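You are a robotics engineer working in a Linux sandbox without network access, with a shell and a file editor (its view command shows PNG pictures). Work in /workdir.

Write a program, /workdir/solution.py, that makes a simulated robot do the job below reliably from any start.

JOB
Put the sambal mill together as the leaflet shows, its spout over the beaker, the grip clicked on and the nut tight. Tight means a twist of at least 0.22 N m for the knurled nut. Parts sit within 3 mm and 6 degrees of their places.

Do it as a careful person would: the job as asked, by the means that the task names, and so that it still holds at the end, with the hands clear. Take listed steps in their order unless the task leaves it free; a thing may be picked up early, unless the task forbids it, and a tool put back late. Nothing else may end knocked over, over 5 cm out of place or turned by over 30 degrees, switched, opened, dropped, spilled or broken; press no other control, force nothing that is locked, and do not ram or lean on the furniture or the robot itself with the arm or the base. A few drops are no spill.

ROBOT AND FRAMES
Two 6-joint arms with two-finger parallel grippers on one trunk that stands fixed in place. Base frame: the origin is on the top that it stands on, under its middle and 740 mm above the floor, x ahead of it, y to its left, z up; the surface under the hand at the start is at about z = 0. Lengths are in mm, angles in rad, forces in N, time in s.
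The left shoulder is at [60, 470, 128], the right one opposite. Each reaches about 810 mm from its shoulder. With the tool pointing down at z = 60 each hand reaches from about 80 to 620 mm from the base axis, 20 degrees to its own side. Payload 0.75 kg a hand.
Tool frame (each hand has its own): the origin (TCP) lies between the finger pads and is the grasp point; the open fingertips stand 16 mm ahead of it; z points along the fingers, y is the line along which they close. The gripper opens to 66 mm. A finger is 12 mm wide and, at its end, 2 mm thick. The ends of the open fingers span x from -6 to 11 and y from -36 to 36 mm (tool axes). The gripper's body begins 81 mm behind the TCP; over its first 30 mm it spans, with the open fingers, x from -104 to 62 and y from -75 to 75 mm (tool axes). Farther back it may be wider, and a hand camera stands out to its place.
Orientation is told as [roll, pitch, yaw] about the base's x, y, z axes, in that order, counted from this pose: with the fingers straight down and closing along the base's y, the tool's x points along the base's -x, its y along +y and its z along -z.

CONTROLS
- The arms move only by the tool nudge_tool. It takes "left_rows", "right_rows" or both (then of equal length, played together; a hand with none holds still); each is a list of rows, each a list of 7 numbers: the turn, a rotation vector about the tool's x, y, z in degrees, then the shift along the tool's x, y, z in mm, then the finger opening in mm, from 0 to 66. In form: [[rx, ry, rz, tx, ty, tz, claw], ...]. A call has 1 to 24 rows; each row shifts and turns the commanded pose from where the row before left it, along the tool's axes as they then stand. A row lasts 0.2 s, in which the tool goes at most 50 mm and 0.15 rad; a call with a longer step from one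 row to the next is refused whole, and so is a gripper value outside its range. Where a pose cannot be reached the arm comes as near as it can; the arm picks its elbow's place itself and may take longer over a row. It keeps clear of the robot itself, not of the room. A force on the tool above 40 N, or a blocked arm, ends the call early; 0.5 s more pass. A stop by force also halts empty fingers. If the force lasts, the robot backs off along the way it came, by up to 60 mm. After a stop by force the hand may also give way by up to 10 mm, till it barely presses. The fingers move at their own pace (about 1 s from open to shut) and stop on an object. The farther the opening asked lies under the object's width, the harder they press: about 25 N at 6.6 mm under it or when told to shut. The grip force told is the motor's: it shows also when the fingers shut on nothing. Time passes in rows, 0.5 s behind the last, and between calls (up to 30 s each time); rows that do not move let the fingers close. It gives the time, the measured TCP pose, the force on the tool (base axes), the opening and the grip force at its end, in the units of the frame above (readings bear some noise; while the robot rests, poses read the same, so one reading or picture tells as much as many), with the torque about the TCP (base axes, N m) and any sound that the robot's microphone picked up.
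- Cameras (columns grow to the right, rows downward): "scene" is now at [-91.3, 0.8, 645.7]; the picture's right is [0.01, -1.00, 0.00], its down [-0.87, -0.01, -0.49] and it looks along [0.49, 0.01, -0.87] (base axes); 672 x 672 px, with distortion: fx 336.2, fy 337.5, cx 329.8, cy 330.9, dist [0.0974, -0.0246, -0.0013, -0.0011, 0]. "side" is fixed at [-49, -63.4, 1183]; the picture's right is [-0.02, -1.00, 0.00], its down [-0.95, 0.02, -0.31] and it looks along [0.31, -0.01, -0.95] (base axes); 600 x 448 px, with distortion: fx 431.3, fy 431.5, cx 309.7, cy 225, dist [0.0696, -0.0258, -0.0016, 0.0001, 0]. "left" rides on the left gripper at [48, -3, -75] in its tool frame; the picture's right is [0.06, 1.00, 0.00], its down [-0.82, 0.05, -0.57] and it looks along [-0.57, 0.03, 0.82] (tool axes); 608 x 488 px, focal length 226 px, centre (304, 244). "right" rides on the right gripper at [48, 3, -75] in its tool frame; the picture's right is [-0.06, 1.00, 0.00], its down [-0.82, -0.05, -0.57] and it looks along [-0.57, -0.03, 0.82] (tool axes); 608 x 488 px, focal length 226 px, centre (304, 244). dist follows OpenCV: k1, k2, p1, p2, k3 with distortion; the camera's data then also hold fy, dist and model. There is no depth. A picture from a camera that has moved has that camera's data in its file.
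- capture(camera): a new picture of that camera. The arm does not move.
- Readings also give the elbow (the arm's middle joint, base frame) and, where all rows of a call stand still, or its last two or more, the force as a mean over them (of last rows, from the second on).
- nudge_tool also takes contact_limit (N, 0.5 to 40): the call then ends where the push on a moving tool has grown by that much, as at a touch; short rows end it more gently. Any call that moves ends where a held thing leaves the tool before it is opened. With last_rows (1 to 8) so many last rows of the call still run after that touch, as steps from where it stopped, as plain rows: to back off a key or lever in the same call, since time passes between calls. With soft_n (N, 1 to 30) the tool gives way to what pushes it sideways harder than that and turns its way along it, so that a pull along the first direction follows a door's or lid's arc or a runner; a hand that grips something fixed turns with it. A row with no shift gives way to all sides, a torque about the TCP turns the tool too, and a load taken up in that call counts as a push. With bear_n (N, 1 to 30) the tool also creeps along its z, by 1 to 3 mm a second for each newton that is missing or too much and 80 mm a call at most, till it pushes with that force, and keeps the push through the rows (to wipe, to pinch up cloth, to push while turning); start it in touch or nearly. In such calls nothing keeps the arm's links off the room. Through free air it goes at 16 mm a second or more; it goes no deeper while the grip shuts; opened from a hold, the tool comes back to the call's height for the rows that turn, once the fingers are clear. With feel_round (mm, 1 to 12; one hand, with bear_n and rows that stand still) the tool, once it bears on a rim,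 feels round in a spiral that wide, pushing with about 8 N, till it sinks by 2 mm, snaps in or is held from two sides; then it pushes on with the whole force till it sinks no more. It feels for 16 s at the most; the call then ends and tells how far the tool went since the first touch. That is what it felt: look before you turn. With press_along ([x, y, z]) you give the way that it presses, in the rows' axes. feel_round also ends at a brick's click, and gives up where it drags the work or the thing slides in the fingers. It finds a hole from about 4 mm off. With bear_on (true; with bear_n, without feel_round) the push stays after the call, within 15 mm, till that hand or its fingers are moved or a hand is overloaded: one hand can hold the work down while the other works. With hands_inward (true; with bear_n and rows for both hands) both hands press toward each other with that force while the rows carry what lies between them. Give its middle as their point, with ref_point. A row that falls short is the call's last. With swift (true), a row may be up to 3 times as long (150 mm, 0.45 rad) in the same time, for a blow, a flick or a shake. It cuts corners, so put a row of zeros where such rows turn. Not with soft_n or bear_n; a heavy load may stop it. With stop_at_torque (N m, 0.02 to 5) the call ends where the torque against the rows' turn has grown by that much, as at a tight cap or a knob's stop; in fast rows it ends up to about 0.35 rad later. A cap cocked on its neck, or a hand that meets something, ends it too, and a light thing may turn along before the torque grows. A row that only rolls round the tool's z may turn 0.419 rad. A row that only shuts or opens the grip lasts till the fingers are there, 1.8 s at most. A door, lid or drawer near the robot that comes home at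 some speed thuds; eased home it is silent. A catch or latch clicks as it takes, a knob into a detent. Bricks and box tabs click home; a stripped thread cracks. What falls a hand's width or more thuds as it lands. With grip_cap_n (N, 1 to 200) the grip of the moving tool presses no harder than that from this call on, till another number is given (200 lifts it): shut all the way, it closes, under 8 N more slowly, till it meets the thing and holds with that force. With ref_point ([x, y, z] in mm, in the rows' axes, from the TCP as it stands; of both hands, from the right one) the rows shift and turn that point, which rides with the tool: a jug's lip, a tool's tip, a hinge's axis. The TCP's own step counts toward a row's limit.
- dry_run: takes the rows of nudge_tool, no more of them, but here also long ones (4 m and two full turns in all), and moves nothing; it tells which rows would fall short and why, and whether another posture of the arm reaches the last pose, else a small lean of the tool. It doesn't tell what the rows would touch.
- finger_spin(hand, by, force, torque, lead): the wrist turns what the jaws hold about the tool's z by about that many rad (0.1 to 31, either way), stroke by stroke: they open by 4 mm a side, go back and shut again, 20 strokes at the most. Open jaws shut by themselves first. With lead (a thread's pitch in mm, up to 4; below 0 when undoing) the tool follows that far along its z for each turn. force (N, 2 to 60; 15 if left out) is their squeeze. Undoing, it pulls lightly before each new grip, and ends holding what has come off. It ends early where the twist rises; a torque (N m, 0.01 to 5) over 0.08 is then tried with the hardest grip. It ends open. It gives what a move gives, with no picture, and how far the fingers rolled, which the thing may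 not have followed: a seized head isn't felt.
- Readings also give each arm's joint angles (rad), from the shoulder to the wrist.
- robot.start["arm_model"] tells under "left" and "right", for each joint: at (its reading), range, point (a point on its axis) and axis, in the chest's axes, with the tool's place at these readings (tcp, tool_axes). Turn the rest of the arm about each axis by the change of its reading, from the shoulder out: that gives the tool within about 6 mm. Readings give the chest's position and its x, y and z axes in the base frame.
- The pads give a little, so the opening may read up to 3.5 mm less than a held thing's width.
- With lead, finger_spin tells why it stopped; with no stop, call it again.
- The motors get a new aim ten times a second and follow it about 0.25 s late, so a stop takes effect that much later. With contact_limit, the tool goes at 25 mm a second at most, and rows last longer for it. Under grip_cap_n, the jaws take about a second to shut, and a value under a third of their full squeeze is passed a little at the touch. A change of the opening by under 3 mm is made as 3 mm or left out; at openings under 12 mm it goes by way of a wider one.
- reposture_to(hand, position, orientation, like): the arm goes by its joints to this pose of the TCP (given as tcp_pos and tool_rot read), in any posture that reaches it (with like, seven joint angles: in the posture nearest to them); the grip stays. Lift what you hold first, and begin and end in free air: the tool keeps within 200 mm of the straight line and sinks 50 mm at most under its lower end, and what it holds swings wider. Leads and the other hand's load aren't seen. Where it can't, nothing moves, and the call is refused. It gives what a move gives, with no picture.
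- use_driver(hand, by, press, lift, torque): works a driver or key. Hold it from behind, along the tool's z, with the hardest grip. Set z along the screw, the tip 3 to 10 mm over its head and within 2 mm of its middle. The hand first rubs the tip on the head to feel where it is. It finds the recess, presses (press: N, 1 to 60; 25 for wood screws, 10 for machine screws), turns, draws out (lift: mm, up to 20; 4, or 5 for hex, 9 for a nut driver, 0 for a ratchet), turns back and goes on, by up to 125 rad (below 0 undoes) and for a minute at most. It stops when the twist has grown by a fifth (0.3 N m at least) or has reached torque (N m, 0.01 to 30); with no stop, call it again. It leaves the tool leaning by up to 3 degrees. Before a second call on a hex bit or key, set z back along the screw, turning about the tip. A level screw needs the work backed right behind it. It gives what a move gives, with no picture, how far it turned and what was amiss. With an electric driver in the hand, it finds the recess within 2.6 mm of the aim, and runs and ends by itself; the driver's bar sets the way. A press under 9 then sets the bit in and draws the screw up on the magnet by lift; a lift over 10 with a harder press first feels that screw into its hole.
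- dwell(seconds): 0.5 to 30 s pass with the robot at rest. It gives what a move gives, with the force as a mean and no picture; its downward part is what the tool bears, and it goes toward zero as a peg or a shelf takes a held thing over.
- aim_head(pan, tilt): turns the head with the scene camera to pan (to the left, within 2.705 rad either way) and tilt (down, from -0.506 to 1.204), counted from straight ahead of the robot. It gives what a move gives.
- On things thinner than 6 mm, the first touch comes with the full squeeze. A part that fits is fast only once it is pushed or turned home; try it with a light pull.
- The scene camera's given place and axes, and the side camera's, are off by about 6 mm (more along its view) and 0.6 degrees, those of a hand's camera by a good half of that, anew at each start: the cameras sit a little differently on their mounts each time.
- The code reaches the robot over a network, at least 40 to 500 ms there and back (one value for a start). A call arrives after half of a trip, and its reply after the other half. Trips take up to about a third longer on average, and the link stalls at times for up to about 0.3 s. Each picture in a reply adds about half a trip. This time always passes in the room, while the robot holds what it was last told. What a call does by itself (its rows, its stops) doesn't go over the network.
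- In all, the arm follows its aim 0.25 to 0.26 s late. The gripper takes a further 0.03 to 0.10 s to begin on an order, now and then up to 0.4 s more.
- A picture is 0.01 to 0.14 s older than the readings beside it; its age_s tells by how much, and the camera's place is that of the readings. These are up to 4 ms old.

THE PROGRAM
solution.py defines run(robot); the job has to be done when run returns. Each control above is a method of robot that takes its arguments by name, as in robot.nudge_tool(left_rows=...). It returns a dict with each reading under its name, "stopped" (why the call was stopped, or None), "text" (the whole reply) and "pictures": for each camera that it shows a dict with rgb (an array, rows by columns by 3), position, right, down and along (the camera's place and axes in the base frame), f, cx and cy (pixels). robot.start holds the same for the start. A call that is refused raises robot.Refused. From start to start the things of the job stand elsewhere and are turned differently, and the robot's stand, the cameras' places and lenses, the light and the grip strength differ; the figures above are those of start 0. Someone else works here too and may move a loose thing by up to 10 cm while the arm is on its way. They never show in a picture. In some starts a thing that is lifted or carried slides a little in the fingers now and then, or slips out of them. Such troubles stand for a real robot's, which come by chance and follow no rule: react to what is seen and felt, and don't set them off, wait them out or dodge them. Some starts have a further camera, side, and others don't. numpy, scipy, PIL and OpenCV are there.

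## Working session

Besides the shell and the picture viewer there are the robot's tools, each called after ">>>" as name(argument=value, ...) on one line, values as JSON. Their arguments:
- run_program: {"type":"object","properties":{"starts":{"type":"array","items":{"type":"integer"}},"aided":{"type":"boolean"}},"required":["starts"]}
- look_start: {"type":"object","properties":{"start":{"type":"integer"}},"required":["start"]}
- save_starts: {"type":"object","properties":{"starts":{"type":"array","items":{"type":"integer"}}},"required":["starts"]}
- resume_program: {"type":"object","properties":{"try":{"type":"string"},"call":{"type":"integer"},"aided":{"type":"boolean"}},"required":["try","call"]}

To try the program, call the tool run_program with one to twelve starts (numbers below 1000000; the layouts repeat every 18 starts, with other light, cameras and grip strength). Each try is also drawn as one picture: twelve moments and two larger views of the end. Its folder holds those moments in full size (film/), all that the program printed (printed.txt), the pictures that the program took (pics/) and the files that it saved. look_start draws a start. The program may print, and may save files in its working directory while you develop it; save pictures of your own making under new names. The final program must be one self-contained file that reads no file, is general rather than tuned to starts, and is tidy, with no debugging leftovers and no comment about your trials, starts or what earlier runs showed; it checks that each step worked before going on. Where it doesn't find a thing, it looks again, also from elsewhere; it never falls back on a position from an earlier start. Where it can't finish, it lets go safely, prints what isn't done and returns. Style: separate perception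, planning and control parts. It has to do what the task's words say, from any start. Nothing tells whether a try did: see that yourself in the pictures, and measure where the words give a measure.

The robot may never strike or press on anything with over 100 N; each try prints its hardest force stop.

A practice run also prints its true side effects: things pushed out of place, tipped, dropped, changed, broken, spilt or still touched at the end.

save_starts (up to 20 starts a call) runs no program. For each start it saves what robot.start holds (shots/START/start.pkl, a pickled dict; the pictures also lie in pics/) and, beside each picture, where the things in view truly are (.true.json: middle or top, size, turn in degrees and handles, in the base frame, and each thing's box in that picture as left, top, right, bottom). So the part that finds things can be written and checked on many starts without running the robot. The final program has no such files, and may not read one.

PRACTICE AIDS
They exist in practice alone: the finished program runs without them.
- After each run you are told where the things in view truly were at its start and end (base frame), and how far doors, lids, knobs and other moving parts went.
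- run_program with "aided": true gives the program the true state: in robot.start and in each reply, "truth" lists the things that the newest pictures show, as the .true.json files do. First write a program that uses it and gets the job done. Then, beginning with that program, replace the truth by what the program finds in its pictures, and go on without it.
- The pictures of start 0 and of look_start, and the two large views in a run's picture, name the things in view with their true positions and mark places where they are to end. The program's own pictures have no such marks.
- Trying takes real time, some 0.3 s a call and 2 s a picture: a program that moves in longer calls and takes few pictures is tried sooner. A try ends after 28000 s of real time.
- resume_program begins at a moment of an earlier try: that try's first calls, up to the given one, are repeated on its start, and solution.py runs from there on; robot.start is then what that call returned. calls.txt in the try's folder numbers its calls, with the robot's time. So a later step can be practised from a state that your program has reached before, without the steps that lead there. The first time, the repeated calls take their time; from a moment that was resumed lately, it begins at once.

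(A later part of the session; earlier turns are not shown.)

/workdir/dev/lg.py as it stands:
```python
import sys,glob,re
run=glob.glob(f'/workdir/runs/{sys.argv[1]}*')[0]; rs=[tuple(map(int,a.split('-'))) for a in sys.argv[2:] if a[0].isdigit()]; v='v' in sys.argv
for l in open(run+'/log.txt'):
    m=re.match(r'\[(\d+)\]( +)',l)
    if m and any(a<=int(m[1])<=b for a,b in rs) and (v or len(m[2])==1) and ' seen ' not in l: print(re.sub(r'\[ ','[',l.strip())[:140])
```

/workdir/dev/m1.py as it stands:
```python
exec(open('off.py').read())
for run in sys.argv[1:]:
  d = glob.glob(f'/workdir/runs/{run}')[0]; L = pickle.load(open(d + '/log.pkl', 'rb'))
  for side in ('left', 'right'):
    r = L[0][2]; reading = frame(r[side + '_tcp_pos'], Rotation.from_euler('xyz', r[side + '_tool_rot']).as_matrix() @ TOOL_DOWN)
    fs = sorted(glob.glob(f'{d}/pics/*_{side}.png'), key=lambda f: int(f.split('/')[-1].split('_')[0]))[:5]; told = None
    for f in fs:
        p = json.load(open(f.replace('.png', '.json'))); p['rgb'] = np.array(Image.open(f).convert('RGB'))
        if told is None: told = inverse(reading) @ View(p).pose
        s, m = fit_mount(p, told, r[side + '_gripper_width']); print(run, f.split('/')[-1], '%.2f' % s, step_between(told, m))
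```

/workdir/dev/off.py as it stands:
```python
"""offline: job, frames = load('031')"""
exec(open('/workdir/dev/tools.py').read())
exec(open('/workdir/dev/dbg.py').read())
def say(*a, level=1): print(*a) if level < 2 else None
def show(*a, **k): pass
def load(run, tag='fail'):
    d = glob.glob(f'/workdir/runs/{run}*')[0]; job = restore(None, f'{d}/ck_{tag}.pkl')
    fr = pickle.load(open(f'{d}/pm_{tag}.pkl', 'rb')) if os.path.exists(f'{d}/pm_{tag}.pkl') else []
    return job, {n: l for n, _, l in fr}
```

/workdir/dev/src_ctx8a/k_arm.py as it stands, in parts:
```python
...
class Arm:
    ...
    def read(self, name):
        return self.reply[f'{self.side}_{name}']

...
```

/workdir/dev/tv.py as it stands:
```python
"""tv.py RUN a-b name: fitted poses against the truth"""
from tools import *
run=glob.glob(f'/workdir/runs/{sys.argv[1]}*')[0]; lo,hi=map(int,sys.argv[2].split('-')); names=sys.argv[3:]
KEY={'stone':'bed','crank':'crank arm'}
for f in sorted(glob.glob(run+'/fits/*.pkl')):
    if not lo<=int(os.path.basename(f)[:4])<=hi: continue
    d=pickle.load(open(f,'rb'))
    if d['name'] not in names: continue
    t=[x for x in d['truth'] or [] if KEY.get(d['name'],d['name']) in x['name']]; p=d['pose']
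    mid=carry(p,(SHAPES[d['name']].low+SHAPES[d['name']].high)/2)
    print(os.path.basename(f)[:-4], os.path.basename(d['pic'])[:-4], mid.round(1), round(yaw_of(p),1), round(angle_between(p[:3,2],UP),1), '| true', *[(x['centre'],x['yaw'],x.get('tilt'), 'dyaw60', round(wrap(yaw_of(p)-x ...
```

```bash
cd /workdir/dev; python lg.py 042_start5 468-600 | cut -c1-260
```

```text
[468] mill 0.79 1202.69 tip [-0.1 0.76 -0.15] [0.09 -0.08 -0.21]
[468] fitted spring [0.83 0.83 0.82] 202.35 [-0.31 -0.65 -0.39 1.36 -1.47 0.11] [0.4 0.65 1.49 1.59 1.3 4.97]
[468] PLACED spring 0.83 [-0.31 -0.65 -0.39 1.36 -1.47 -0. ]
[468] CHECKPOINT spring 468
[470] plan nut right 0.90 True [49.79 24.69 102.14 -34.53 53.41 -79.17] [71.48 24.45 60.39 -18.71 74.17 -137.11] (33.6, 52, 0.0)
[473] part nut 0.97 221.86 [-2.41 -0.5 0. 0. 0. 0. ] [0.2 0.19 0.85]
[476] part nut 0.97 239.86 [-0.02 0.26 0. 0. 0. 0. ] [0.16 0.16 0.48]
[483] at [0.08 1.48 -0.12] [-0.32 0.35 0.24]
[484] width 32.70 32.90
[487] held nut 0.98 248.23 [0.98 -0.48 -0.15 0.07 -0.46 0.01]
[491] held nut 0.94 248.24 [-0.03 -0.02 0.01 0.22 -0.27 0. ]
[491] mill 0.76 623.28 tip [0.25 -1.47 -0.73] [0.19 0.07 0.12]
[493] held nut 0.96 248.71 [0.15 0.04 0.18 0.18 -0.31 0. ]
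[493] mill 0.76 687.57 tip [0.49 0.55 0.92] [0.2 0.22 -0.06]
[493] over [32.65 -3.89 3.57 0.1 0.78 -0.42]
[499] aimed [0.48 -0.65 0.57 -0.35 0.78 0.06]
[501] left 1.85 [2.8 9.4 7. ]
[503] left -5.00 [1.7 8.9 6.4]
[505] left -3.38 [1.6 6.2 9.7]
[506] held nut 0.97 248.37 [0.31 0.1 -0.16 -0.07 -0.53 -0.02]
[507] SEAT nut -0.85 [0.23 0.47 -0.94 1.3 -1.48 -0.05]
[511] mill 0.81 987.64 tip [0.59 -0.43 -0.22] [0.03 0.2 -0.29]
[511] fitted nut [0.94 0.94 0.94] 323.07 [0.94 0.71 -1.3 1.61 -2.54 -0.07] [0.29 0.27 0.53 1.04 1.04 4.84]
[511] PLACED nut 0.94 [0.94 0.71 -1.29 1.61 -2.54 -0. ]
[511] CHECKPOINT nut 511
[515] mill 0.83 1343.15 tip [1.88 1.41 -0.84] [-0.27 0.35 -0.35]
[542] idle [0.11 0.1 0.1 0.13 0.09 0.11 0.12 0.09 0.11 0.09 0.05]
[557] stroke 207.50 [0.04 0.02 0.04 -0.02 0.01 -0.01 -0.04 0.07 -0. 0.02 0.06]
[559] TROUBLE the fingers missed the nut
[559] CHECKPOINT t559 559
[559] tighten:2125 > turn_nut:2093 Trouble('the fingers missed the nut')
[559] Traceback (most recent call last):
[564] mill 0.76 1328.54 tip [2.13 1.82 -0.53] [-0.44 0.47 -0.58]
[591] idle [0.15 0.1 0.1 0.11 0.11 0.12 0.1 0.1 0.07 0.1 0.11]
[593] TROUBLE the fingers missed the nut
[593] CHECKPOINT t593 593
[593] tighten:2125 > turn_nut:2093 Trouble('the fingers missed the nut')
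[593] Traceback (most recent call last):
[598] mill 0.76 1320.00 tip [2.19 1.84 -0.89] [-0.47 0.55 -0.51]
```

```bash
cd /workdir/dev; python lg.py 042_start5 511-560 v | cut -c1-200 | grep -v '^\(  File\|    \|Trouble\)' | head -60; cat q1.py; python q1.py 042_start5 right 540-559 | cut -c1-220; ls ../runs/042_start5/film | head -20
```

```text
[511] mill 0.81 987.64 tip [0.59 -0.43 -0.22] [0.03 0.2 -0.29]
[511] fitted nut [0.94 0.94 0.94] 323.07 [0.94 0.71 -1.3 1.61 -2.54 -0.07] [0.29 0.27 0.53 1.04 1.04 4.84]
[511] PLACED nut 0.94 [0.94 0.71 -1.29 1.61 -2.54 -0. ]
[511] CHECKPOINT nut 511
[515] mill 0.83 1343.15 tip [1.88 1.41 -0.84] [-0.27 0.35 -0.35]
[542] idle [0.11 0.1 0.1 0.13 0.09 0.11 0.12 0.09 0.11 0.09 0.05]
[545]   piece 0.04 0.60 32.90 [-4.6 8. -6.9]
[546]   piece 0.02 1.44 32.90 [-6.9 11.2 -7.4]
[547]   piece 0.04 1.78 32.90 [-5.8 8.7 -5.3]
[548]   piece -0.02 2.39 32.90 [-7.6 12.2 -7.9]
[549]   piece 0.01 2.03 32.90 [-8.2 14. -8.2]
[550]   piece -0.01 2.14 32.90 [-8.9 14.7 -8.2]
[551]   piece -0.04 2.57 32.90 [-8.6 15. -8.8]
[552]   piece 0.07 1.75 32.90 [-7.8 13.1 -7.2]
[553]   piece -0.00 2.50 32.90 [-7.9 14.1 -8.5]
[554]   piece 0.02 2.26 32.90 [-2.2 3.6 -1.7]
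[555]   piece 0.06 2.95 32.90 [0.6 -0.9 1. ]
[557] stroke 207.50 [0.04 0.02 0.04 -0.02 0.01 -0.01 -0.04 0.07 -0. 0.02 0.06]
[559] TROUBLE the fingers missed the nut
[559] CHECKPOINT t559 559
[559] tighten:2125 > turn_nut:2093 Trouble('the fingers missed the nut')
[559] Traceback (most recent call last):
from tools import *
run=glob.glob(f'/workdir/runs/{sys.argv[1]}*')[0]; L=pickle.load(open(run+'/log.pkl','rb')); side=sys.argv[2]; a,b=map(int,sys.argv[3].split('-')); off=int(sys.argv[4]) if len(sys.argv)>4 else 0
np.set_printoptions(suppress=True,precision=1,linewidth=200)
for i in range(a,b+1):
    n,kw,r=L[i-off]
    if n=='capture': print(i,'cap'); continue
    rows=np.array(kw.get(side+'_rows',[[0]*7]))
    print(i,len(rows),rows[:,:6].sum(0),np.array(r[side+'_tcp_pos']),np.degrees(r[side+'_joint angles']),np.array(r[side+'_contact_force']),r['time_s'])
540 1 [0 0 0 0 0 0] [ 280.2 -481.4  324.1] [ -1.6 -23.4   0.   94.6  -1.7 108.6  -1.8] [0.4 0.1 0. ] 830.8
541 1 [0 0 0 0 0 0] [ 280.2 -481.4  324.1] [ -1.6 -23.4   0.   94.6  -1.7 108.6  -1.8] [ 0.   0.7 -0.3] 832.0
542 1 [0 0 0 0 0 0] [ 280.2 -481.4  324.1] [ -1.6 -23.4   0.   94.6  -1.7 108.6  -1.8] [-0.9  0.7  0. ] 837.5
543 1 [0 0 0 0 0 0] [ 280.2 -481.4  324.1] [ -1.6 -23.4   0.   94.6  -1.7 108.6  -1.8] [-0.3  0.6  0.2] 838.8
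544 1 [0 0 0 0 0 0] [ 280.2 -481.4  324.1] [ -1.6 -23.4   0.   94.6  -1.7 108.6  -1.8] [-0.2  0.2 -0.2] 840.2
545 1 [0 0 0 0 0 0] [ 280.2 -481.4  324.1] [ -1.6 -23.4   0.   94.6  -1.7 108.6  -1.8] [-0.7  0.8 -0.8] 841.5
546 1 [0 0 0 0 0 0] [ 280.2 -481.5  324.1] [ -1.6 -23.4   0.   94.6  -1.7 108.6  -1.8] [ 0.3 -0.4  0.3] 842.7
547 1 [0 0 0 0 0 0] [ 280.2 -481.5  324.1] [ -1.6 -23.4   0.   94.6  -1.7 108.6  -1.8] [0.2 0.5 0. ] 843.9
548 1 [0 0 0 0 0 0] [ 280.2 -481.5  324.1] [ -1.6 -23.4   0.   94.6  -1.7 108.6  -1.8] [0.  0.8 0.1] 845.1
549 1 [0 0 0 0 0 0] [ 280.2 -481.5  324.1] [ -1.6 -23.4   0.   94.6  -1.7 108.6  -1.8] [-0.7  0.7 -0.1] 846.4
550 1 [0 0 0 0 0 0] [ 280.2 -481.5  324.1] [ -1.6 -23.4   0.   94.6  -1.7 108.6  -1.8] [-0.6  1.2  0.2] 847.6
551 1 [0 0 0 0 0 0] [ 280.2 -481.5  324.1] [ -1.6 -23.4   0.   94.6  -1.7 108.6  -1.8] [ 0.3  0.6 -0.9] 848.8
552 1 [0 0 0 0 0 0] [ 280.2 -481.5  324.1] [ -1.6 -23.4   0.   94.6  -1.7 108.6  -1.8] [0.  0.1 0. ] 850.0
553 1 [0 0 0 0 0 0] [ 280.2 -481.5  324.1] [ -1.6 -23.4   0.   94.6  -1.7 108.6  -1.8] [ 0.3  1.  -0.7] 851.3
554 1 [0 0 0 0 0 0] [ 280.2 -481.5  324.1] [ -1.6 -23.4   0.   94.6  -1.7 108.6  -1.8] [-0.2 -0.2  0.3] 852.5
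555 1 [0 0 0 0 0 0] [ 280.2 -481.5  324.1] [ -1.6 -23.4   0.   94.6  -1.7 108.6  -1.8] [ 0.3 -0.2  0.5] 853.7
556 1 [0 0 0 0 0 0] [ 280.2 -481.5  324.1] [ -1.6 -23.4   0.   94.6  -1.7 108.6  -1.9] [-0.2 -0.1  0. ] 855.1
557 1 [0 0 0 0 0 0] [ 280.2 -481.5  324.1] [ -1.6 -23.4   0.   94.6  -1.7 108.6  -1.9] [ 0.   1.1 -0.4] 860.3
558 1 [0 0 0 0 0 0] [ 280.2 -481.5  324.1] [ -1.6 -23.4   0.   94.6  -1.7 108.6  -1.9] [-0.5  0.8 -0.1] 861.5
559 1 [0 0 0 0 0 0] [ 280.2 -481.5  324.1] [ -1.6 -23.4   0.   94.6  -1.7 108.6  -1.9] [ 0.2  0.2 -0.1] 865.0
00_0s.png
01_56s.png
02_88s.png
03_153s.png
04_202s.png
05_307s.png
06_397s.png
07_564s.png
08_649s.png
09_798s.png
10_936s.png
11_1154s.png
```

```bash
cd /workdir/dev; python q1.py 042_start5 left 515-560 | cut -c1-200; python - <<'E'
import pickle,glob
L=pickle.load(open('/workdir/runs/042_start5/log.pkl','rb'))
for i in (511,515,543,544,545,550,555,556,557,558,559,564):
    n,kw,r=L[i]
    t=[x for x in (r.get('truth') or []) if 'nut' in x.get('name','')] if isinstance(r.get('truth'),list) else r.get('truth')
    print(i,n,r.get('left_gripper_width'),str(t)[:300])
E
```

```text
515 cap
516 15 [  0.2   0.6 -90.2  -5.8   2.5  15.8] [294.5  34.6 245.2] [ 60.6  33.3   0.   37.5   2.9 110.1 157.8] [ 3.7 -7.6  2.6] 797.1
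517 3 [ 0.2  0.3  0.  -1.4  0.9 -3.6] [294.9  36.1 248.1] [ 60.6  32.9   0.   37.6   2.6 110.2 157.8] [ 1.9 -2.3 -1.3] 798.3
518 3 [-0.   0.3 15.5 -0.1 -0.4 -1.8] [294.9  35.  249. ] [ 60.6  32.9   0.   37.4   2.8 109.9 142.7] [  8.1 -14.8   7.3] 799.5
519 3 [-0.  -0.  15.   0.2 -0.8  0.1] [294.2  36.1 252.9] [ 60.6  32.9   0.   36.6   2.7 110.7 127.9] [ 2.7 -4.6  2.5] 800.7
520 3 [-0.  -0.  15.   0.2 -0.7  0.2] [294.9  35.1 250.8] [ 60.6  32.9   0.   37.1   2.7 110.2 112.8] [ 2.6 -6.2  2.6] 801.9
521 3 [-0.  -0.  15.   0.2 -0.7  0.1] [295.2  34.6 250.7] [ 60.6  32.9   0.   37.1   2.7 109.9  97.9] [  7.2 -13.4   6.3] 803.1
522 3 [-0.  -0.  15.   0.2 -0.7  0.1] [293.7  36.2 256.7] [ 60.6  32.9   0.   35.8   2.9 111.2  82.8] [-4.5  9.5 -4.3] 804.3
523 3 [ 0.  -0.  15.   0.2 -0.7 -0. ] [294.7  35.1 256.3] [ 60.6  33.5   0.   34.8   2.8 111.7  67.9] [-6.2 11.7 -5.5] 805.5
524 3 [ 0.  -0.  15.   0.2 -0.7 -0.1] [294.7  35.2 256.8] [ 60.6  33.6   0.   34.6   2.8 111.8  52.6] [-6.4 11.7 -6. ] 806.8
525 3 [ 0.  -0.  15.   0.2 -0.7 -0.2] [295.9  33.8 256.4] [ 60.6  34.    0.   33.9   2.7 111.9  37.6] [ 5.6 -8.6  6.3] 808.1
526 3 [ 0.  -0.  15.   0.2 -0.7 -0.2] [295.6  33.6 256. ] [ 60.6  34.    0.   34.    2.8 111.9  22.9] [ 1.1 -0.5  0.6] 809.3
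527 3 [-0.   0.  15.   0.3 -0.7 -0.1] [295.1  33.9 256.5] [ 60.6  34.    0.   33.9   2.8 112.1   8. ] [-1.2  2.3 -0.7] 810.5
528 3 [-0.   0.  15.   0.4 -0.7  0. ] [295.3  33.6 255.4] [ 60.6  34.    0.   34.1   2.8 111.9  -7.1] [-1.8  2.8 -1.9] 811.7
529 24 [  -0.    -0.  -166.     3.1    9.1   -0.1] [293.5  36.  249.5] [ 60.6  32.7   0.   37.6   2.8 110.2 157.6] [  6.7 -11.4   4. ] 817.1
530 3 [ 0.   0.   0.4  0.2 -0.8  0. ] [292.8  37.4 253.4] [ 60.6  32.7   0.   36.9   2.8 111.  157.9] [-2.   1.1 -1.9] 818.3
531 3 [ 0.1  0.2 15.5  0.8 -1.7  1.3] [294.5  34.1 252.3] [ 60.6  32.7   0.   37.1   2.9 109.9 142.7] [  7.3 -12.6   7.3] 819.5
532 3 [-0.  -0.  15.   0.2 -0.8  0.1] [294.4  34.9 252.9] [ 60.6  32.7   0.   37.    2.8 110.1 127.6] [  6.3 -10.1   6.5] 820.8
533 3 [-0.  -0.  15.   0.2 -0.7  0.1] [293.8  35.6 252.6] [ 60.6  32.7   0.   37.1   2.9 110.3 112.7] [-6.9 12.7 -8.7] 822.0
534 3 [-0.  -0.  15.   0.2 -0.7  0.1] [293.8  35.5 253.8] [ 60.6  32.7   0.   36.8   2.9 110.4  97.7] [-4.9  7.6 -5. ] 823.2
535 3 [-0.  -0.  15.   0.2 -0.7  0. ] [294.7  34.6 256.3] [ 60.6  33.4   0.   35.2   2.9 111.2  82.6] [-5.3  8.5 -3.9] 824.5
536 3 [ 0.  -0.  15.   0.2 -0.7 -0. ] [295.2  34.4 254. ] [ 60.6  33.4   0.   35.5   2.7 111.1  67.4] [-6.6  8.6 -5.4] 825.9
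537 3 [ 0.  -0.  15.   0.2 -0.7 -0.1] [295.3  33.3 255.5] [ 60.6  34.1   0.   34.    2.8 111.9  52.8] [-8.5 15.4 -9.3] 827.1
538 3 [ 0.  -0.  15.   0.2 -0.7 -0.2] [296.2  32.4 255.1] [ 60.6  34.1   0.   34.    2.8 111.6  37.6] [-2.6  4.7 -1.8] 828.4
539 3 [ 0.  -0.  15.   0.2 -0.7 -0.2] [295.6  33.1 255.6] [ 60.6  34.2   0.   33.8   2.8 111.9  22.8] [-9.6 15.5 -9.8] 829.6
540 3 [-0.   0.  15.   0.3 -0.7 -0.1] [295.3  33.6 256.3] [ 60.6  34.3   0.   33.4   2.9 112.3   8. ] [-7.3 13.2 -7.6] 830.8
541 3 [-0.   0.  15.   0.4 -0.7  0. ] [296.7  31.2 249.8] [ 60.6  34.3   0.   34.7   2.7 111.   -7.2] [  9.1 -15.    8.2] 832.0
542 24 [  -0.    -0.  -166.     3.1    9.1   -0. ] [294.4  35.8 247.6] [ 60.6  32.4   0.   38.6   2.7 109.3 157.8] [ 10.3 -17.    7.8] 837.5
543 4 [-0.1  0.1  0.  -0.1 -1.4 25.1] [294.6  35.1 222.9] [ 60.6  30.    0.   47.7   2.6 102.4 157.9] [  8.7 -15.9   5.7] 838.8
544 3 [0. 0. 0. 0. 0. 0.] [291.   35.4 223.9] [ 60.8  29.9   0.   47.6   3.  103.  157.9] [ 0.9 -3.7  0.1] 840.2
545 3 [-0.1 -0.1 15.4 -0.6 -0.3 -2. ] [291.4  35.9 226.6] [ 60.8  29.9   0.   47.    3.  103.6 142.9] [-4.6  8.  -6.9] 841.5
546 3 [ 0.  -0.  15.   0.2 -0.8  0.1] [291.5  36.3 229.9] [ 60.7  29.9   0.   46.4   3.  104.  127.5] [-6.9 11.2 -7.4] 842.7
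547 3 [-0.  -0.  15.   0.2 -0.7  0.1] [291.8  36.1 230.4] [ 60.7  29.9   0.   46.3   3.  104.  112.6] [-5.8  8.7 -5.3] 843.9
548 3 [-0.  -0.  15.   0.2 -0.7  0.1] [292.2  36.3 230.6] [ 60.7  30.    0.   46.2   2.9 104.   97.6] [-7.6 12.2 -7.9] 845.1
549 3 [-0.  -0.  15.   0.2 -0.7  0. ] [292.3  34.9 230.6] [ 60.7  30.2   0.   45.7   3.  104.2  82.4] [-8.2 14.  -8.2] 846.4
550 3 [ 0.  -0.  15.   0.2 -0.7 -0. ] [292.7  34.6 230.8] [ 60.7  30.5   0.   45.3   3.  104.4  67.7] [-8.9 14.7 -8.2] 847.6
551 3 [ 0.  -0.  15.   0.2 -0.7 -0.1] [293.5  34.8 231.2] [ 60.7  30.7   0.   44.8   2.8 104.8  52.9] [-8.6 15.  -8.8] 848.8
552 3 [ 0.  -0.  15.   0.2 -0.7 -0.1] [293.5  33.3 230.2] [ 60.7  30.9   0.   44.7   3.  104.5  37.7] [-7.8 13.1 -7.2] 850.0
553 3 [-0.   0.  15.   0.3 -0.7 -0.1] [293.8  33.5 230.9] [ 60.7  31.1   0.   44.1   2.9 105.1  22.8] [-7.9 14.1 -8.5] 851.3
554 3 [-0.   0.  15.   0.3 -0.7 -0. ] [294.6  32.2 230.8] [ 60.7  31.2   0.   44.1   2.9 104.6   7.9] [-2.2  3.6 -1.7] 852.5
555 3 [-0.   0.  15.   0.4 -0.7  0. ] [294.7  32.1 231.2] [ 60.7  31.2   0.   44.    2.9 104.6  -7. ] [ 0.6 -0.9  1. ] 853.7
556 3 [0. 0. 0. 0. 0. 0.] [294.3  32.7 231.2] [ 60.7  31.2   0.   44.    2.9 104.9  -7.1] [-2.6  5.7 -3.2] 855.1
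557 23 [  -0.     0.  -166.     2.9    9.1   -0. ] [292.3  35.7 224.3] [ 60.7  30.    0.   47.4   3.  103.2 157.7] [  7.9 -14.2   5.1] 860.3
558 3 [ 0.   0.   0.4  0.2 -0.8  0.7] [292.1  37.1 226.7] [ 60.7  29.7   0.   47.4   2.8 103.3 157.9] [ 2.  -2.2 -0.6] 861.5
559 3 [0. 0. 0. 0. 0. 0.] [298.9  40.8 226.9] [ 59.9  29.6   0.   47.4   2.5 103.3 157.9] [ 7.3 -4.8  4.5] 865.0
560 3 [0. 0. 0. 0. 0. 0.] [294.   36.3 226.7] [ 60.5  29.6   0.   47.5   2.9 102.9 157.8] [  7.2 -11.3   5.7] 866.5
511 capture None [{'name': 'knurled nut', 'centre': [291.0, 30.0, 215.0], 'size': [34.0, 34.0, 15.0], 'yaw': 4.0, 'tilt': 0, 'foot_top_z': [208.0, 223.0]}]
515 capture None [{'name': 'knurled nut', 'centre': [291.0, 30.0, 215.0], 'size': [34.0, 34.0, 15.0], 'yaw': 4.0, 'tilt': 0, 'foot_top_z': [208.0, 223.0]}]
543 nudge_tool 47.4 [{'name': 'knurled nut', 'centre': [291.0, 30.0, 215.0], 'size': [34.0, 34.0, 15.0], 'yaw': 4.0, 'tilt': 0, 'foot_top_z': [208.0, 223.0]}]
544 nudge_tool 32.9 [{'name': 'knurled nut', 'centre': [291.0, 30.0, 216.0], 'size': [34.0, 34.0, 15.0], 'yaw': 3.0, 'tilt': 0, 'foot_top_z': [209.0, 224.0]}]
545 nudge_tool 32.9 [{'name': 'knurled nut', 'centre': [291.0, 31.0, 219.0], 'size': [34.0, 34.0, 15.0], 'yaw': -12.0, 'tilt': 0, 'foot_top_z': [212.0, 227.0]}]
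550 nudge_tool 32.9 [{'name': 'knurled nut', 'centre': [291.0, 31.0, 223.0], 'size': [34.0, 34.0, 15.0], 'yaw': -87.0, 'tilt': 0, 'foot_top_z': [216.0, 231.0]}]
555 nudge_tool 32.9 [{'name': 'knurled nut', 'centre': [294.0, 30.0, 224.0], 'size': [34.0, 34.0, 15.0], 'yaw': -162.0, 'tilt': 1, 'foot_top_z': [216.0, 231.0]}]
556 nudge_tool 47.9 [{'name': 'knurled nut', 'centre': [295.0, 29.0, 218.0], 'size': [34.0, 34.0, 15.0], 'yaw': -156.0, 'tilt': 37, 'foot_top_z': [198.0, 238.0]}]
557 nudge_tool 47.9 [{'name': 'knurled nut', 'centre': [295.0, 29.0, 218.0], 'size': [34.0, 34.0, 15.0], 'yaw': -156.0, 'tilt': 37, 'foot_top_z': [198.0, 238.0]}]
558 nudge_tool 47.9 [{'name': 'knurled nut', 'centre': [295.0, 29.0, 218.0], 'size': [34.0, 34.0, 15.0], 'yaw': -156.0, 'tilt': 37, 'foot_top_z': [198.0, 238.0]}]
559 nudge_tool 26.9 [{'name': 'knurled nut', 'centre': [298.0, 30.0, 218.0], 'size': [34.0, 34.0, 15.0], 'yaw': -147.0, 'tilt': 52, 'foot_top_z': [197.0, 240.0]}]
564 capture None [{'name': 'knurled nut', 'centre': [298.0, 30.0, 217.0], 'size': [34.0, 34.0, 15.0], 'yaw': -147.0, 'tilt': 52, 'foot_top_z': [195.0, 239.0]}]
```

```bash
cd /workdir/dev; python lg.py 042_start1 368-440 | grep -v "Traceback\|CHECKPOINT" | cut -c1-230; cat > q6.py <<'E'
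import pickle,glob,sys,re
import numpy as np
for run in sorted(glob.glob('/workdir/runs/%s*'%sys.argv[1])):
    try: L=pickle.load(open(run+'/log.pkl','rb')); txt=open(run+'/log.txt').read()
    except Exception: continue
    for c,name in re.findall(r'\[(\d+)\] TROUBLE the (\w+) has slipped',txt):
        c=int(c); key={'stone':'bed stone','runner':'runner','grip':'crank grip','crank':'crank arm'}.get(name,name)
        print(run[14:],c,name)
        for i in range(max(c-3,0),min(c+4,len(L))):
            n,kw,r=L[i]
            t=[x for x in (r.get('truth') or []) if key in x['name']]
            side='left' if 'left_rows' in kw else 'right'
            if i in (c-1,c,c+3): print('   ',i,n,len(kw.get(side+'_rows',[])),r.get(side+'_tcp_pos'),[(x['centre'],x['tilt']) for x in t])
E
python q6.py 04; python q6.py 03
```

```text
[370] mill 0.86 1549.33 tip [-1.04 -1.68 0.21] [0.27 -0.14 -0.06]
[370] turn runner 0.78 373.69 15.22
[372] plan crank right 2.32 True [59.27 13.68 126.3 64. 34.77 68.58] [82.55 20.11 79.53 -36.22 63.93 -108.88] (34, 52, 0.3)
[374] part crank 0.91 733.77 [2.12 -1.48 1.52 0. 0. -0.07] [0.12 0.12 0.35]
[377] part crank 0.79 1039.19 [0.69 -0.58 -0.83 -0. -0. -0.13] [0.07 0.06 0.23]
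[385] at [0.52 -0.05 0.15] [-0.42 0.74 0.41]
[386] width 33.50 32.40
[389] held crank 0.76 1110.30 [-0.32 0.27 1.32 2.08 1.42 1.98]
[394] held crank 0.75 1126.67 [0.63 0.4 -2.09 -0.37 1.78 0.14]
[394] mill 0.80 649.06 tip [0.52 0.34 0.31] [-0.17 -0.01 -0.34]
[396] held crank 0.77 1124.82 [0.02 -0.06 -0.33 0.06 0.13 -0. ]
[396] mill 0.68 488.37 tip [-0.05 0.53 0.35] [0.01 -0.14 0.05]
[396] over [-27.31 13.38 0.36 -0.02 -0.24 0.19]
[406] aimed [-0.92 0.26 -1.05 -0.37 -0.34 0.12]
[410] left -5.00 [1.9 9. 2.2]
[424] left -5.96 [-1.1 3.6 11.1]
[425] held crank 0.72 975.67 [-1.81 -0.83 -2.38 -1.45 2.06 0.4 ]
[426] SEAT crank -3.90 [0.5 -0.52 -4.23 0.28 1.5 -0.07]
[431] mill 0.84 1237.22 tip [1.05 0.18 0.19] [-0.18 0.03 -0.19]
[431] fitted crank [0.76 0.76 0.76] 690.34 [0.32 0.12 1.02 1.33 -2.16 -0.03] [0.16 0.14 0.46 0.56 0.61 0.12]
[431] PLACED crank 0.76 [0.32 0.12 1.02 1.31 -2.17 -0.04]
[434] plan spring left 1.28 True [-44.99 8.12 128.95 27.55 60.92 42.66] [-78.53 12.27 83.68 26.25 72.84 110.47] (17, 38, 0.0)
[436] part spring 0.83 224.94 [-3.78 1.22 -0.93 0. 0. 0. ] [0.21 0.33 1.07]
[439] part spring 0.85 343.52 [0.36 -0.26 0. 0. 0. 0. ] [0.15 0.15 0.74]
042_start1 391 crank
    390 capture 0 None [([254.0, -383.0, 90.0], 1)]
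    391 nudge_tool 24 [364.0, -174.4, 193.8] [([349.0, -154.0, 14.0], 90)]
    394 nudge_tool 10 [269.9, -27.6, 277.1] [([349.0, -154.0, 14.0], 90)]
042_start12 500 nut
    499 nudge_tool 3 [260.6, -252.5, 14.4] [([258.0, -243.0, 8.0], 0)]
    500 nudge_tool 8 [255.4, -255.6, 73.4] [([243.0, -244.0, 8.0], 0)]
    503 nudge_tool 3 [253.5, -256.2, 78.3] [([243.0, -244.0, 8.0], 0)]
042_start14 391 crank
    390 nudge_tool 3 [202.2, -191.9, 17.6] [([171.0, -200.0, 18.0], 0)]
    391 nudge_tool 9 [202.0, -198.4, 81.0] [([209.0, -193.0, 18.0], 0)]
    394 nudge_tool 2 [202.2, -201.5, 85.9] [([209.0, -193.0, 18.0], 0)]
042_start14 843 grip
    842 nudge_tool 3 [141.9, 44.9, 21.8] [([141.0, 46.0, 15.0], 88)]
    843 nudge_tool 7 [142.1, 47.8, 70.1] [([142.0, 55.0, 14.0], 84)]
    846 nudge_tool 2 [142.6, 51.3, 89.7] [([142.0, 55.0, 14.0], 84)]
042_start15 42 beaker
    41 capture 0 None [([211.0, 302.0, 94.0], 1)]
    42 nudge_tool 11 [189.3, 72.6, 80.0] [([224.0, 120.0, 35.0], 7)]
    45 nudge_tool 3 [285.9, -478.4, 328.7] [([224.0, 120.0, 35.0], 7)]
042_start8 265 runner
    264 nudge_tool 8 [308.1, -206.3, 101.7] [([320.0, -203.0, 97.0], 2)]
    265 nudge_tool 3 [309.6, -204.4, 117.4] [([318.0, -198.0, 40.0], 0)]
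    268 nudge_tool 24 [295.7, -465.5, 309.4] [([318.0, -198.0, 40.0], 0)]
042_start9 140 stone
    139 nudge_tool 9 [189.4, -160.9, 88.3] [([195.0, -153.0, 72.0], 1)]
    140 nudge_tool 2 [188.0, -158.9, 98.6] [([194.0, -152.0, 11.0], 0)]
    143 nudge_tool 24 [321.5, -417.5, 309.6] [([194.0, -152.0, 11.0], 0)]
035_start6 298 runner
    297 nudge_tool 2 [340.7, 15.7, 144.1] [([341.0, 30.0, 137.0], 0)]
    298 nudge_tool 16 [317.5, 17.7, 169.2] [([342.0, 30.0, 137.0], 0)]
    301 nudge_tool 11 [317.1, 18.8, 250.9] [([342.0, 30.0, 137.0], 0)]
037_start7 326 hopper
    325 nudge_tool 3 [266.8, -268.8, 46.3] [([306.0, -233.0, 23.0], 0)]
    326 nudge_tool 9 [265.8, -272.8, 109.1] [([302.0, -237.0, 23.0], 0)]
    329 nudge_tool 24 [296.3, -472.4, 320.4] [([302.0, -237.0, 23.0], 0)]
037_start8 46 beaker
    45 capture 0 None [([480.0, 327.0, 93.0], 2)]
    46 nudge_tool 22 [296.5, -12.0, 78.8] [([233.0, 7.0, 23.0], 1)]
    49 nudge_tool 3 [290.3, -473.6, 322.1] [([233.0, 8.0, 23.0], 0)]
037_start8 459 hopper
    458 nudge_tool 3 [418.7, -239.7, 48.2] [([455.0, -194.0, 24.0], 1)]
    459 nudge_tool 8 [416.2, -244.2, 97.6] [([449.0, -204.0, 23.0], 0)]
    462 nudge_tool 24 [289.4, -474.9, 318.0] [([449.0, -204.0, 23.0], 0)]
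```

```bash
cd /workdir/dev; cat lg.py; grep -n "glob.glob" sh.py tv.py q1.py off.py m1.py | cut -c1-200
```

```text
import sys,glob,re
run=glob.glob(f'/workdir/runs/{sys.argv[1]}*')[0]; rs=[tuple(map(int,a.split('-'))) for a in sys.argv[2:] if a[0].isdigit()]; v='v' in sys.argv
for l in open(run+'/log.txt'):
    m=re.match(r'\[(\d+)\]( +)',l)
    if m and any(a<=int(m[1])<=b for a,b in rs) and (v or len(m[2])==1) and ' seen ' not in l: print(re.sub(r'\[ ','[',l.strip())[:140])
sh.py:10:    run=glob.glob(f'/workdir/runs/{sys.argv[1]}*')[0]; a=sys.argv[2:]; o={k:eval(v) for k,v in (x.split('=') for x in a if '=' in x)}; a=[x for x in a if '=' not in x]; cols=o.pop('cols',4)
sh.py:11:    fs=sorted(glob.glob(run+'/fits/*.pkl')); sel=[]
tv.py:3:run=glob.glob(f'/workdir/runs/{sys.argv[1]}*')[0]; lo,hi=map(int,sys.argv[2].split('-')); names=sys.argv[3:]
tv.py:5:for f in sorted(glob.glob(run+'/fits/*.pkl')):
q1.py:2:run=glob.glob(f'/workdir/runs/{sys.argv[1]}*')[0]; L=pickle.load(open(run+'/log.pkl','rb')); side=sys.argv[2]; a,b=map(int,sys.argv[3].split('-')); off=int(sys.argv[4]) if len(sys.argv)>4 else
off.py:7:    d = glob.glob(f'/workdir/runs/{run}*')[0]; job = restore(None, f'{d}/ck_{tag}.pkl')
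m1.py:3:  d = glob.glob(f'/workdir/runs/{run}')[0]; L = pickle.load(open(d + '/log.pkl', 'rb'))
m1.py:6:    fs = sorted(glob.glob(f'{d}/pics/*_{side}.png'), key=lambda f: int(f.split('/')[-1].split('_')[0]))[:5]; told = None
```

```bash
cd /workdir/dev; sed -i "s#glob.glob(f'/workdir/runs/{sys.argv\[1\]}\*')\[0\]#sorted(glob.glob(f'/workdir/runs/{sys.argv[1]}*'),key=len)[0]#" lg.py sh.py tv.py q1.py; sed -i "s#glob.glob(f'/workdir/runs/{run}\*')\[0\]#sorted(glob.glob(f'/workdir/runs/{run}*'),key=len)[0]#" off.py; sed -i 's/\[:140\]/[:230]/' lg.py; python lg.py 042_start17 306-560 | grep -v "Traceback\|CHECKPOINT\| mill \| held " | cut -c1-230
```

```text
[306] fitted runner [0.66 0.66 0.65] 542.68 [-0.46 0.13 0.32 0.25 0.43 -0.55] [0.22 0.38 1.01 0.36 0.25 3.39]
[306] PLACED runner 0.66 [-0.46 0.13 0.32 0.25 0.43 -0.55]
[308] plan hopper left 1.80 True [-35.97 44.85 63.11 -40.65 54.24 -107.05] [-51. 21.02 82.41 -33.1 48.8 -124.27] (3, 20, 0.6)
[310] part hopper 0.64 988.89 [0.03 1.69 -0.65 0. 0. 0. ] [0.2 0.26 0.31]
[313] part hopper 0.65 1106.52 [-0.89 -0.18 -0. 0. 0. 0. ] [0.19 0.18 0.24]
[320] at [2.01 -0.24 1.47] [0.31 0.22 0.28]
[321] width 2.90 22.50
[327] over [-1.47 0.84 5.82 -0.45 -0.29 0.05]
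[348] aimed [-1.51 -0.6 -1.02 0.71 0.38 1.73]
[350] left 3.65 [2. -0.7 8.7]
[352] left 1.85 [-0.9 0.4 8.2]
[355] left 0.25 [-2.3 2. 10.1]
[356] left -0.60 [-6.6 6.4 7.3]
[358] SEAT hopper 2.60 [-3.34 -9.23 2.73 -2.37 -1.54 -2.69]
[363] fitted hopper [0.39 0.61 0.63] 845.95 [-1.55 -2.9 7.81 2.67 -0.54 0.01] [0.32 0.39 0.57 0.68 0.57 4.98]
[363] PLACED hopper 0.63 [-1.5 -2.92 7.81 2.67 -0.51 -0. ]
[365] plan hopper right 1.33 True [64.16 17.46 87.03 -41.26 62.4 -96.11] [59.77 15.08 91.42 -37.09 49.49 -115.91] (3, 20, 0.6)
[368] part hopper 0.87 961.39 [0.72 -0.49 -3.92 0. 0. 0. ] [0.32 0.19 0.31]
[373] part hopper 0.84 1022.92 [-0.57 -2.11 2.4 0. 0. 0. ] [0.25 0.22 0.26]
[381] at [0.08 0.1 0.36] [-3.4 0.49 3.33]
[382] width 1.70 23.00
[390] over [4.31 4.59 9.64 -0.26 -0.83 1.11]
[415] aimed [-1.78 0.23 -0.1 -1.13 0.54 -0.69]
[418] left 0.91 [1.1 0.6 9.2]
[419] left -4.00 [4.5 3.9 7.8]
[422] left -7.45 [2.6 -0.6 5.6]
[423] SEAT hopper -10.06 [8.78 -2.8 -9.56 1.85 -1. -0.12]
[428] fitted hopper [0.53 0.65 0.71] 848.00 [-0.27 1.14 16.36 2.47 -1.23 -0.28] [0.36 0.47 0.52 0.57 0.59 4.77]
[428] PLACED hopper 0.71 [-0.32 1.1 16.36 2.48 -1.22 0. ]
[431] plan hopper right 1.75 True [43.08 16.08 88.05 42.16 58.95 101.24] [47.68 14.52 92.24 35.65 47.06 119.75] (3, 20, 0.6)
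[433] part hopper 0.69 766.93 [2.59 -0.49 -0.79 0. 0. 0. ] [0.28 0.43 0.41]
[438] part hopper 0.61 964.36 [0.9 -1.54 0.77 0. 0. 0. ] [0.28 0.4 0.36]
[446] at [0.76 -0.81 0.17] [-3.71 3.36 -4.44]
[447] width 2.90 22.80
[455] over [4.6 5.18 3.99 0.12 0.83 -0.53]
[477] aimed [0.61 -0.81 -0.77 -4.04 3.45 -0.79]
[480] left -1.50 [-0.8 0.2 7.5]
[480] left -1.62 [-0.8 0.2 7.5]
[482] SEAT hopper 2.35 [0.27 1.22 3.02 3.94 -4.6 0.62]
[487] fitted hopper [0.9 0.9 0.89] 963.62 [-0.15 0.66 -0.41 0.44 -0.07 0.32] [0.22 0.23 0.29 0.4 0.31 4.98]
[487] PLACED hopper 0.90 [-0.15 0.66 -0.41 0.44 -0.07 0. ]
[489] turn runner 0.67 296.91 -3.43
[491] plan crank right 3.55 False [85.65 9.35 139.98 -24.06 72.81 -16.12] [83.38 18.73 122.72 -44.52 67.78 -38.16] (16, 34, 0.5)
[493] part crank 0.90 559.49 [-1.11 1.35 0. -0. 0. -0.12] [0.3 0.54 0.64]
[498] part crank 0.88 688.17 [1.04 -4.98 0. 0. -0. 4.88] [0.17 0.37 0.38]
[505] at [-19.66 -23.55 1.38] [-3.03 3.27 8.18]
[506] width 0.00 16.50
[506] TROUBLE the fingers missed the crank
[506] fit:2072 > take:1923 Trouble('the fingers missed the crank')
[512] turn runner 0.65 279.71 3.77
[515] plan crank right 2.45 False [69.59 8.68 140.66 -20.46 73.51 -13.37] [71.74 25.96 109.34 -32.38 80.13 -32.19] (34, 45.0, 0.0)
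[517] part crank 0.89 460.69 [0.38 0.68 -0. -0. -0. 1.22] [0.18 0.53 0.78]
[522] part crank 0.84 605.44 [-0.07 -0.78 0. -0. 0. 0.58] [0.13 0.24 0.41]
[526] TROUBLE something is in the way of the fingers at the crank
[526] fit:2072 > take:1915 Trouble('something is in the way of the fingers at the crank')
[529] TEXT None |
[530] TEXT None |
[534] turn runner 0.65 289.56 -7.79
[537] plan crank right 2.72 False [6.51 6.8 142.49 20.93 72.12 15.24] [27.05 22.79 115.27 38.03 74.41 35.61] (34, 45.0, 0.0)
[539] part crank 0.83 619.94 [2.51 -4.09 0. 0. -0. 0.21] [0.34 0.21 0.76]
[540] TEXT None |
[543] TEXT stopped in row 1 (right hand): the arm was blocked (hand on the robot's body); the commanded pose is now the measured one | stops so far: 1 / stopped in row 1 (right hand): the arm was blocked (hand on the robot's body)
[547] turn runner 0.68 301.46 -1.52
[549] plan crank right 2.75 False [6.59 6.79 142.46 20.9 72.15 15.4 ] [27.05 22.79 115.27 38.03 74.41 35.61] (34, 45.0, 0.0)
[551] part crank 0.82 648.02 [2.47 -4.32 -0. -0. -0. 0.22] [0.32 0.18 0.71]
[552] TEXT None | stops so far: 1
[555] TEXT stopped in row 1 (right hand): the arm was blocked (hand on the robot's body); the commanded pose is now the measured one | stops so far: 2 / stopped in row 1 (right hand): the arm was blocked (hand on the robot's body)
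[556] TEXT stopped in row 1 (right hand): the arm was blocked (hand on the robot's body); the commanded pose is now the measured one | stops so far: 3 / stopped in row 1 (right hand): the arm was blocked (hand on the robot's body)
[560] turn runner 0.70 301.84 -0.42
```

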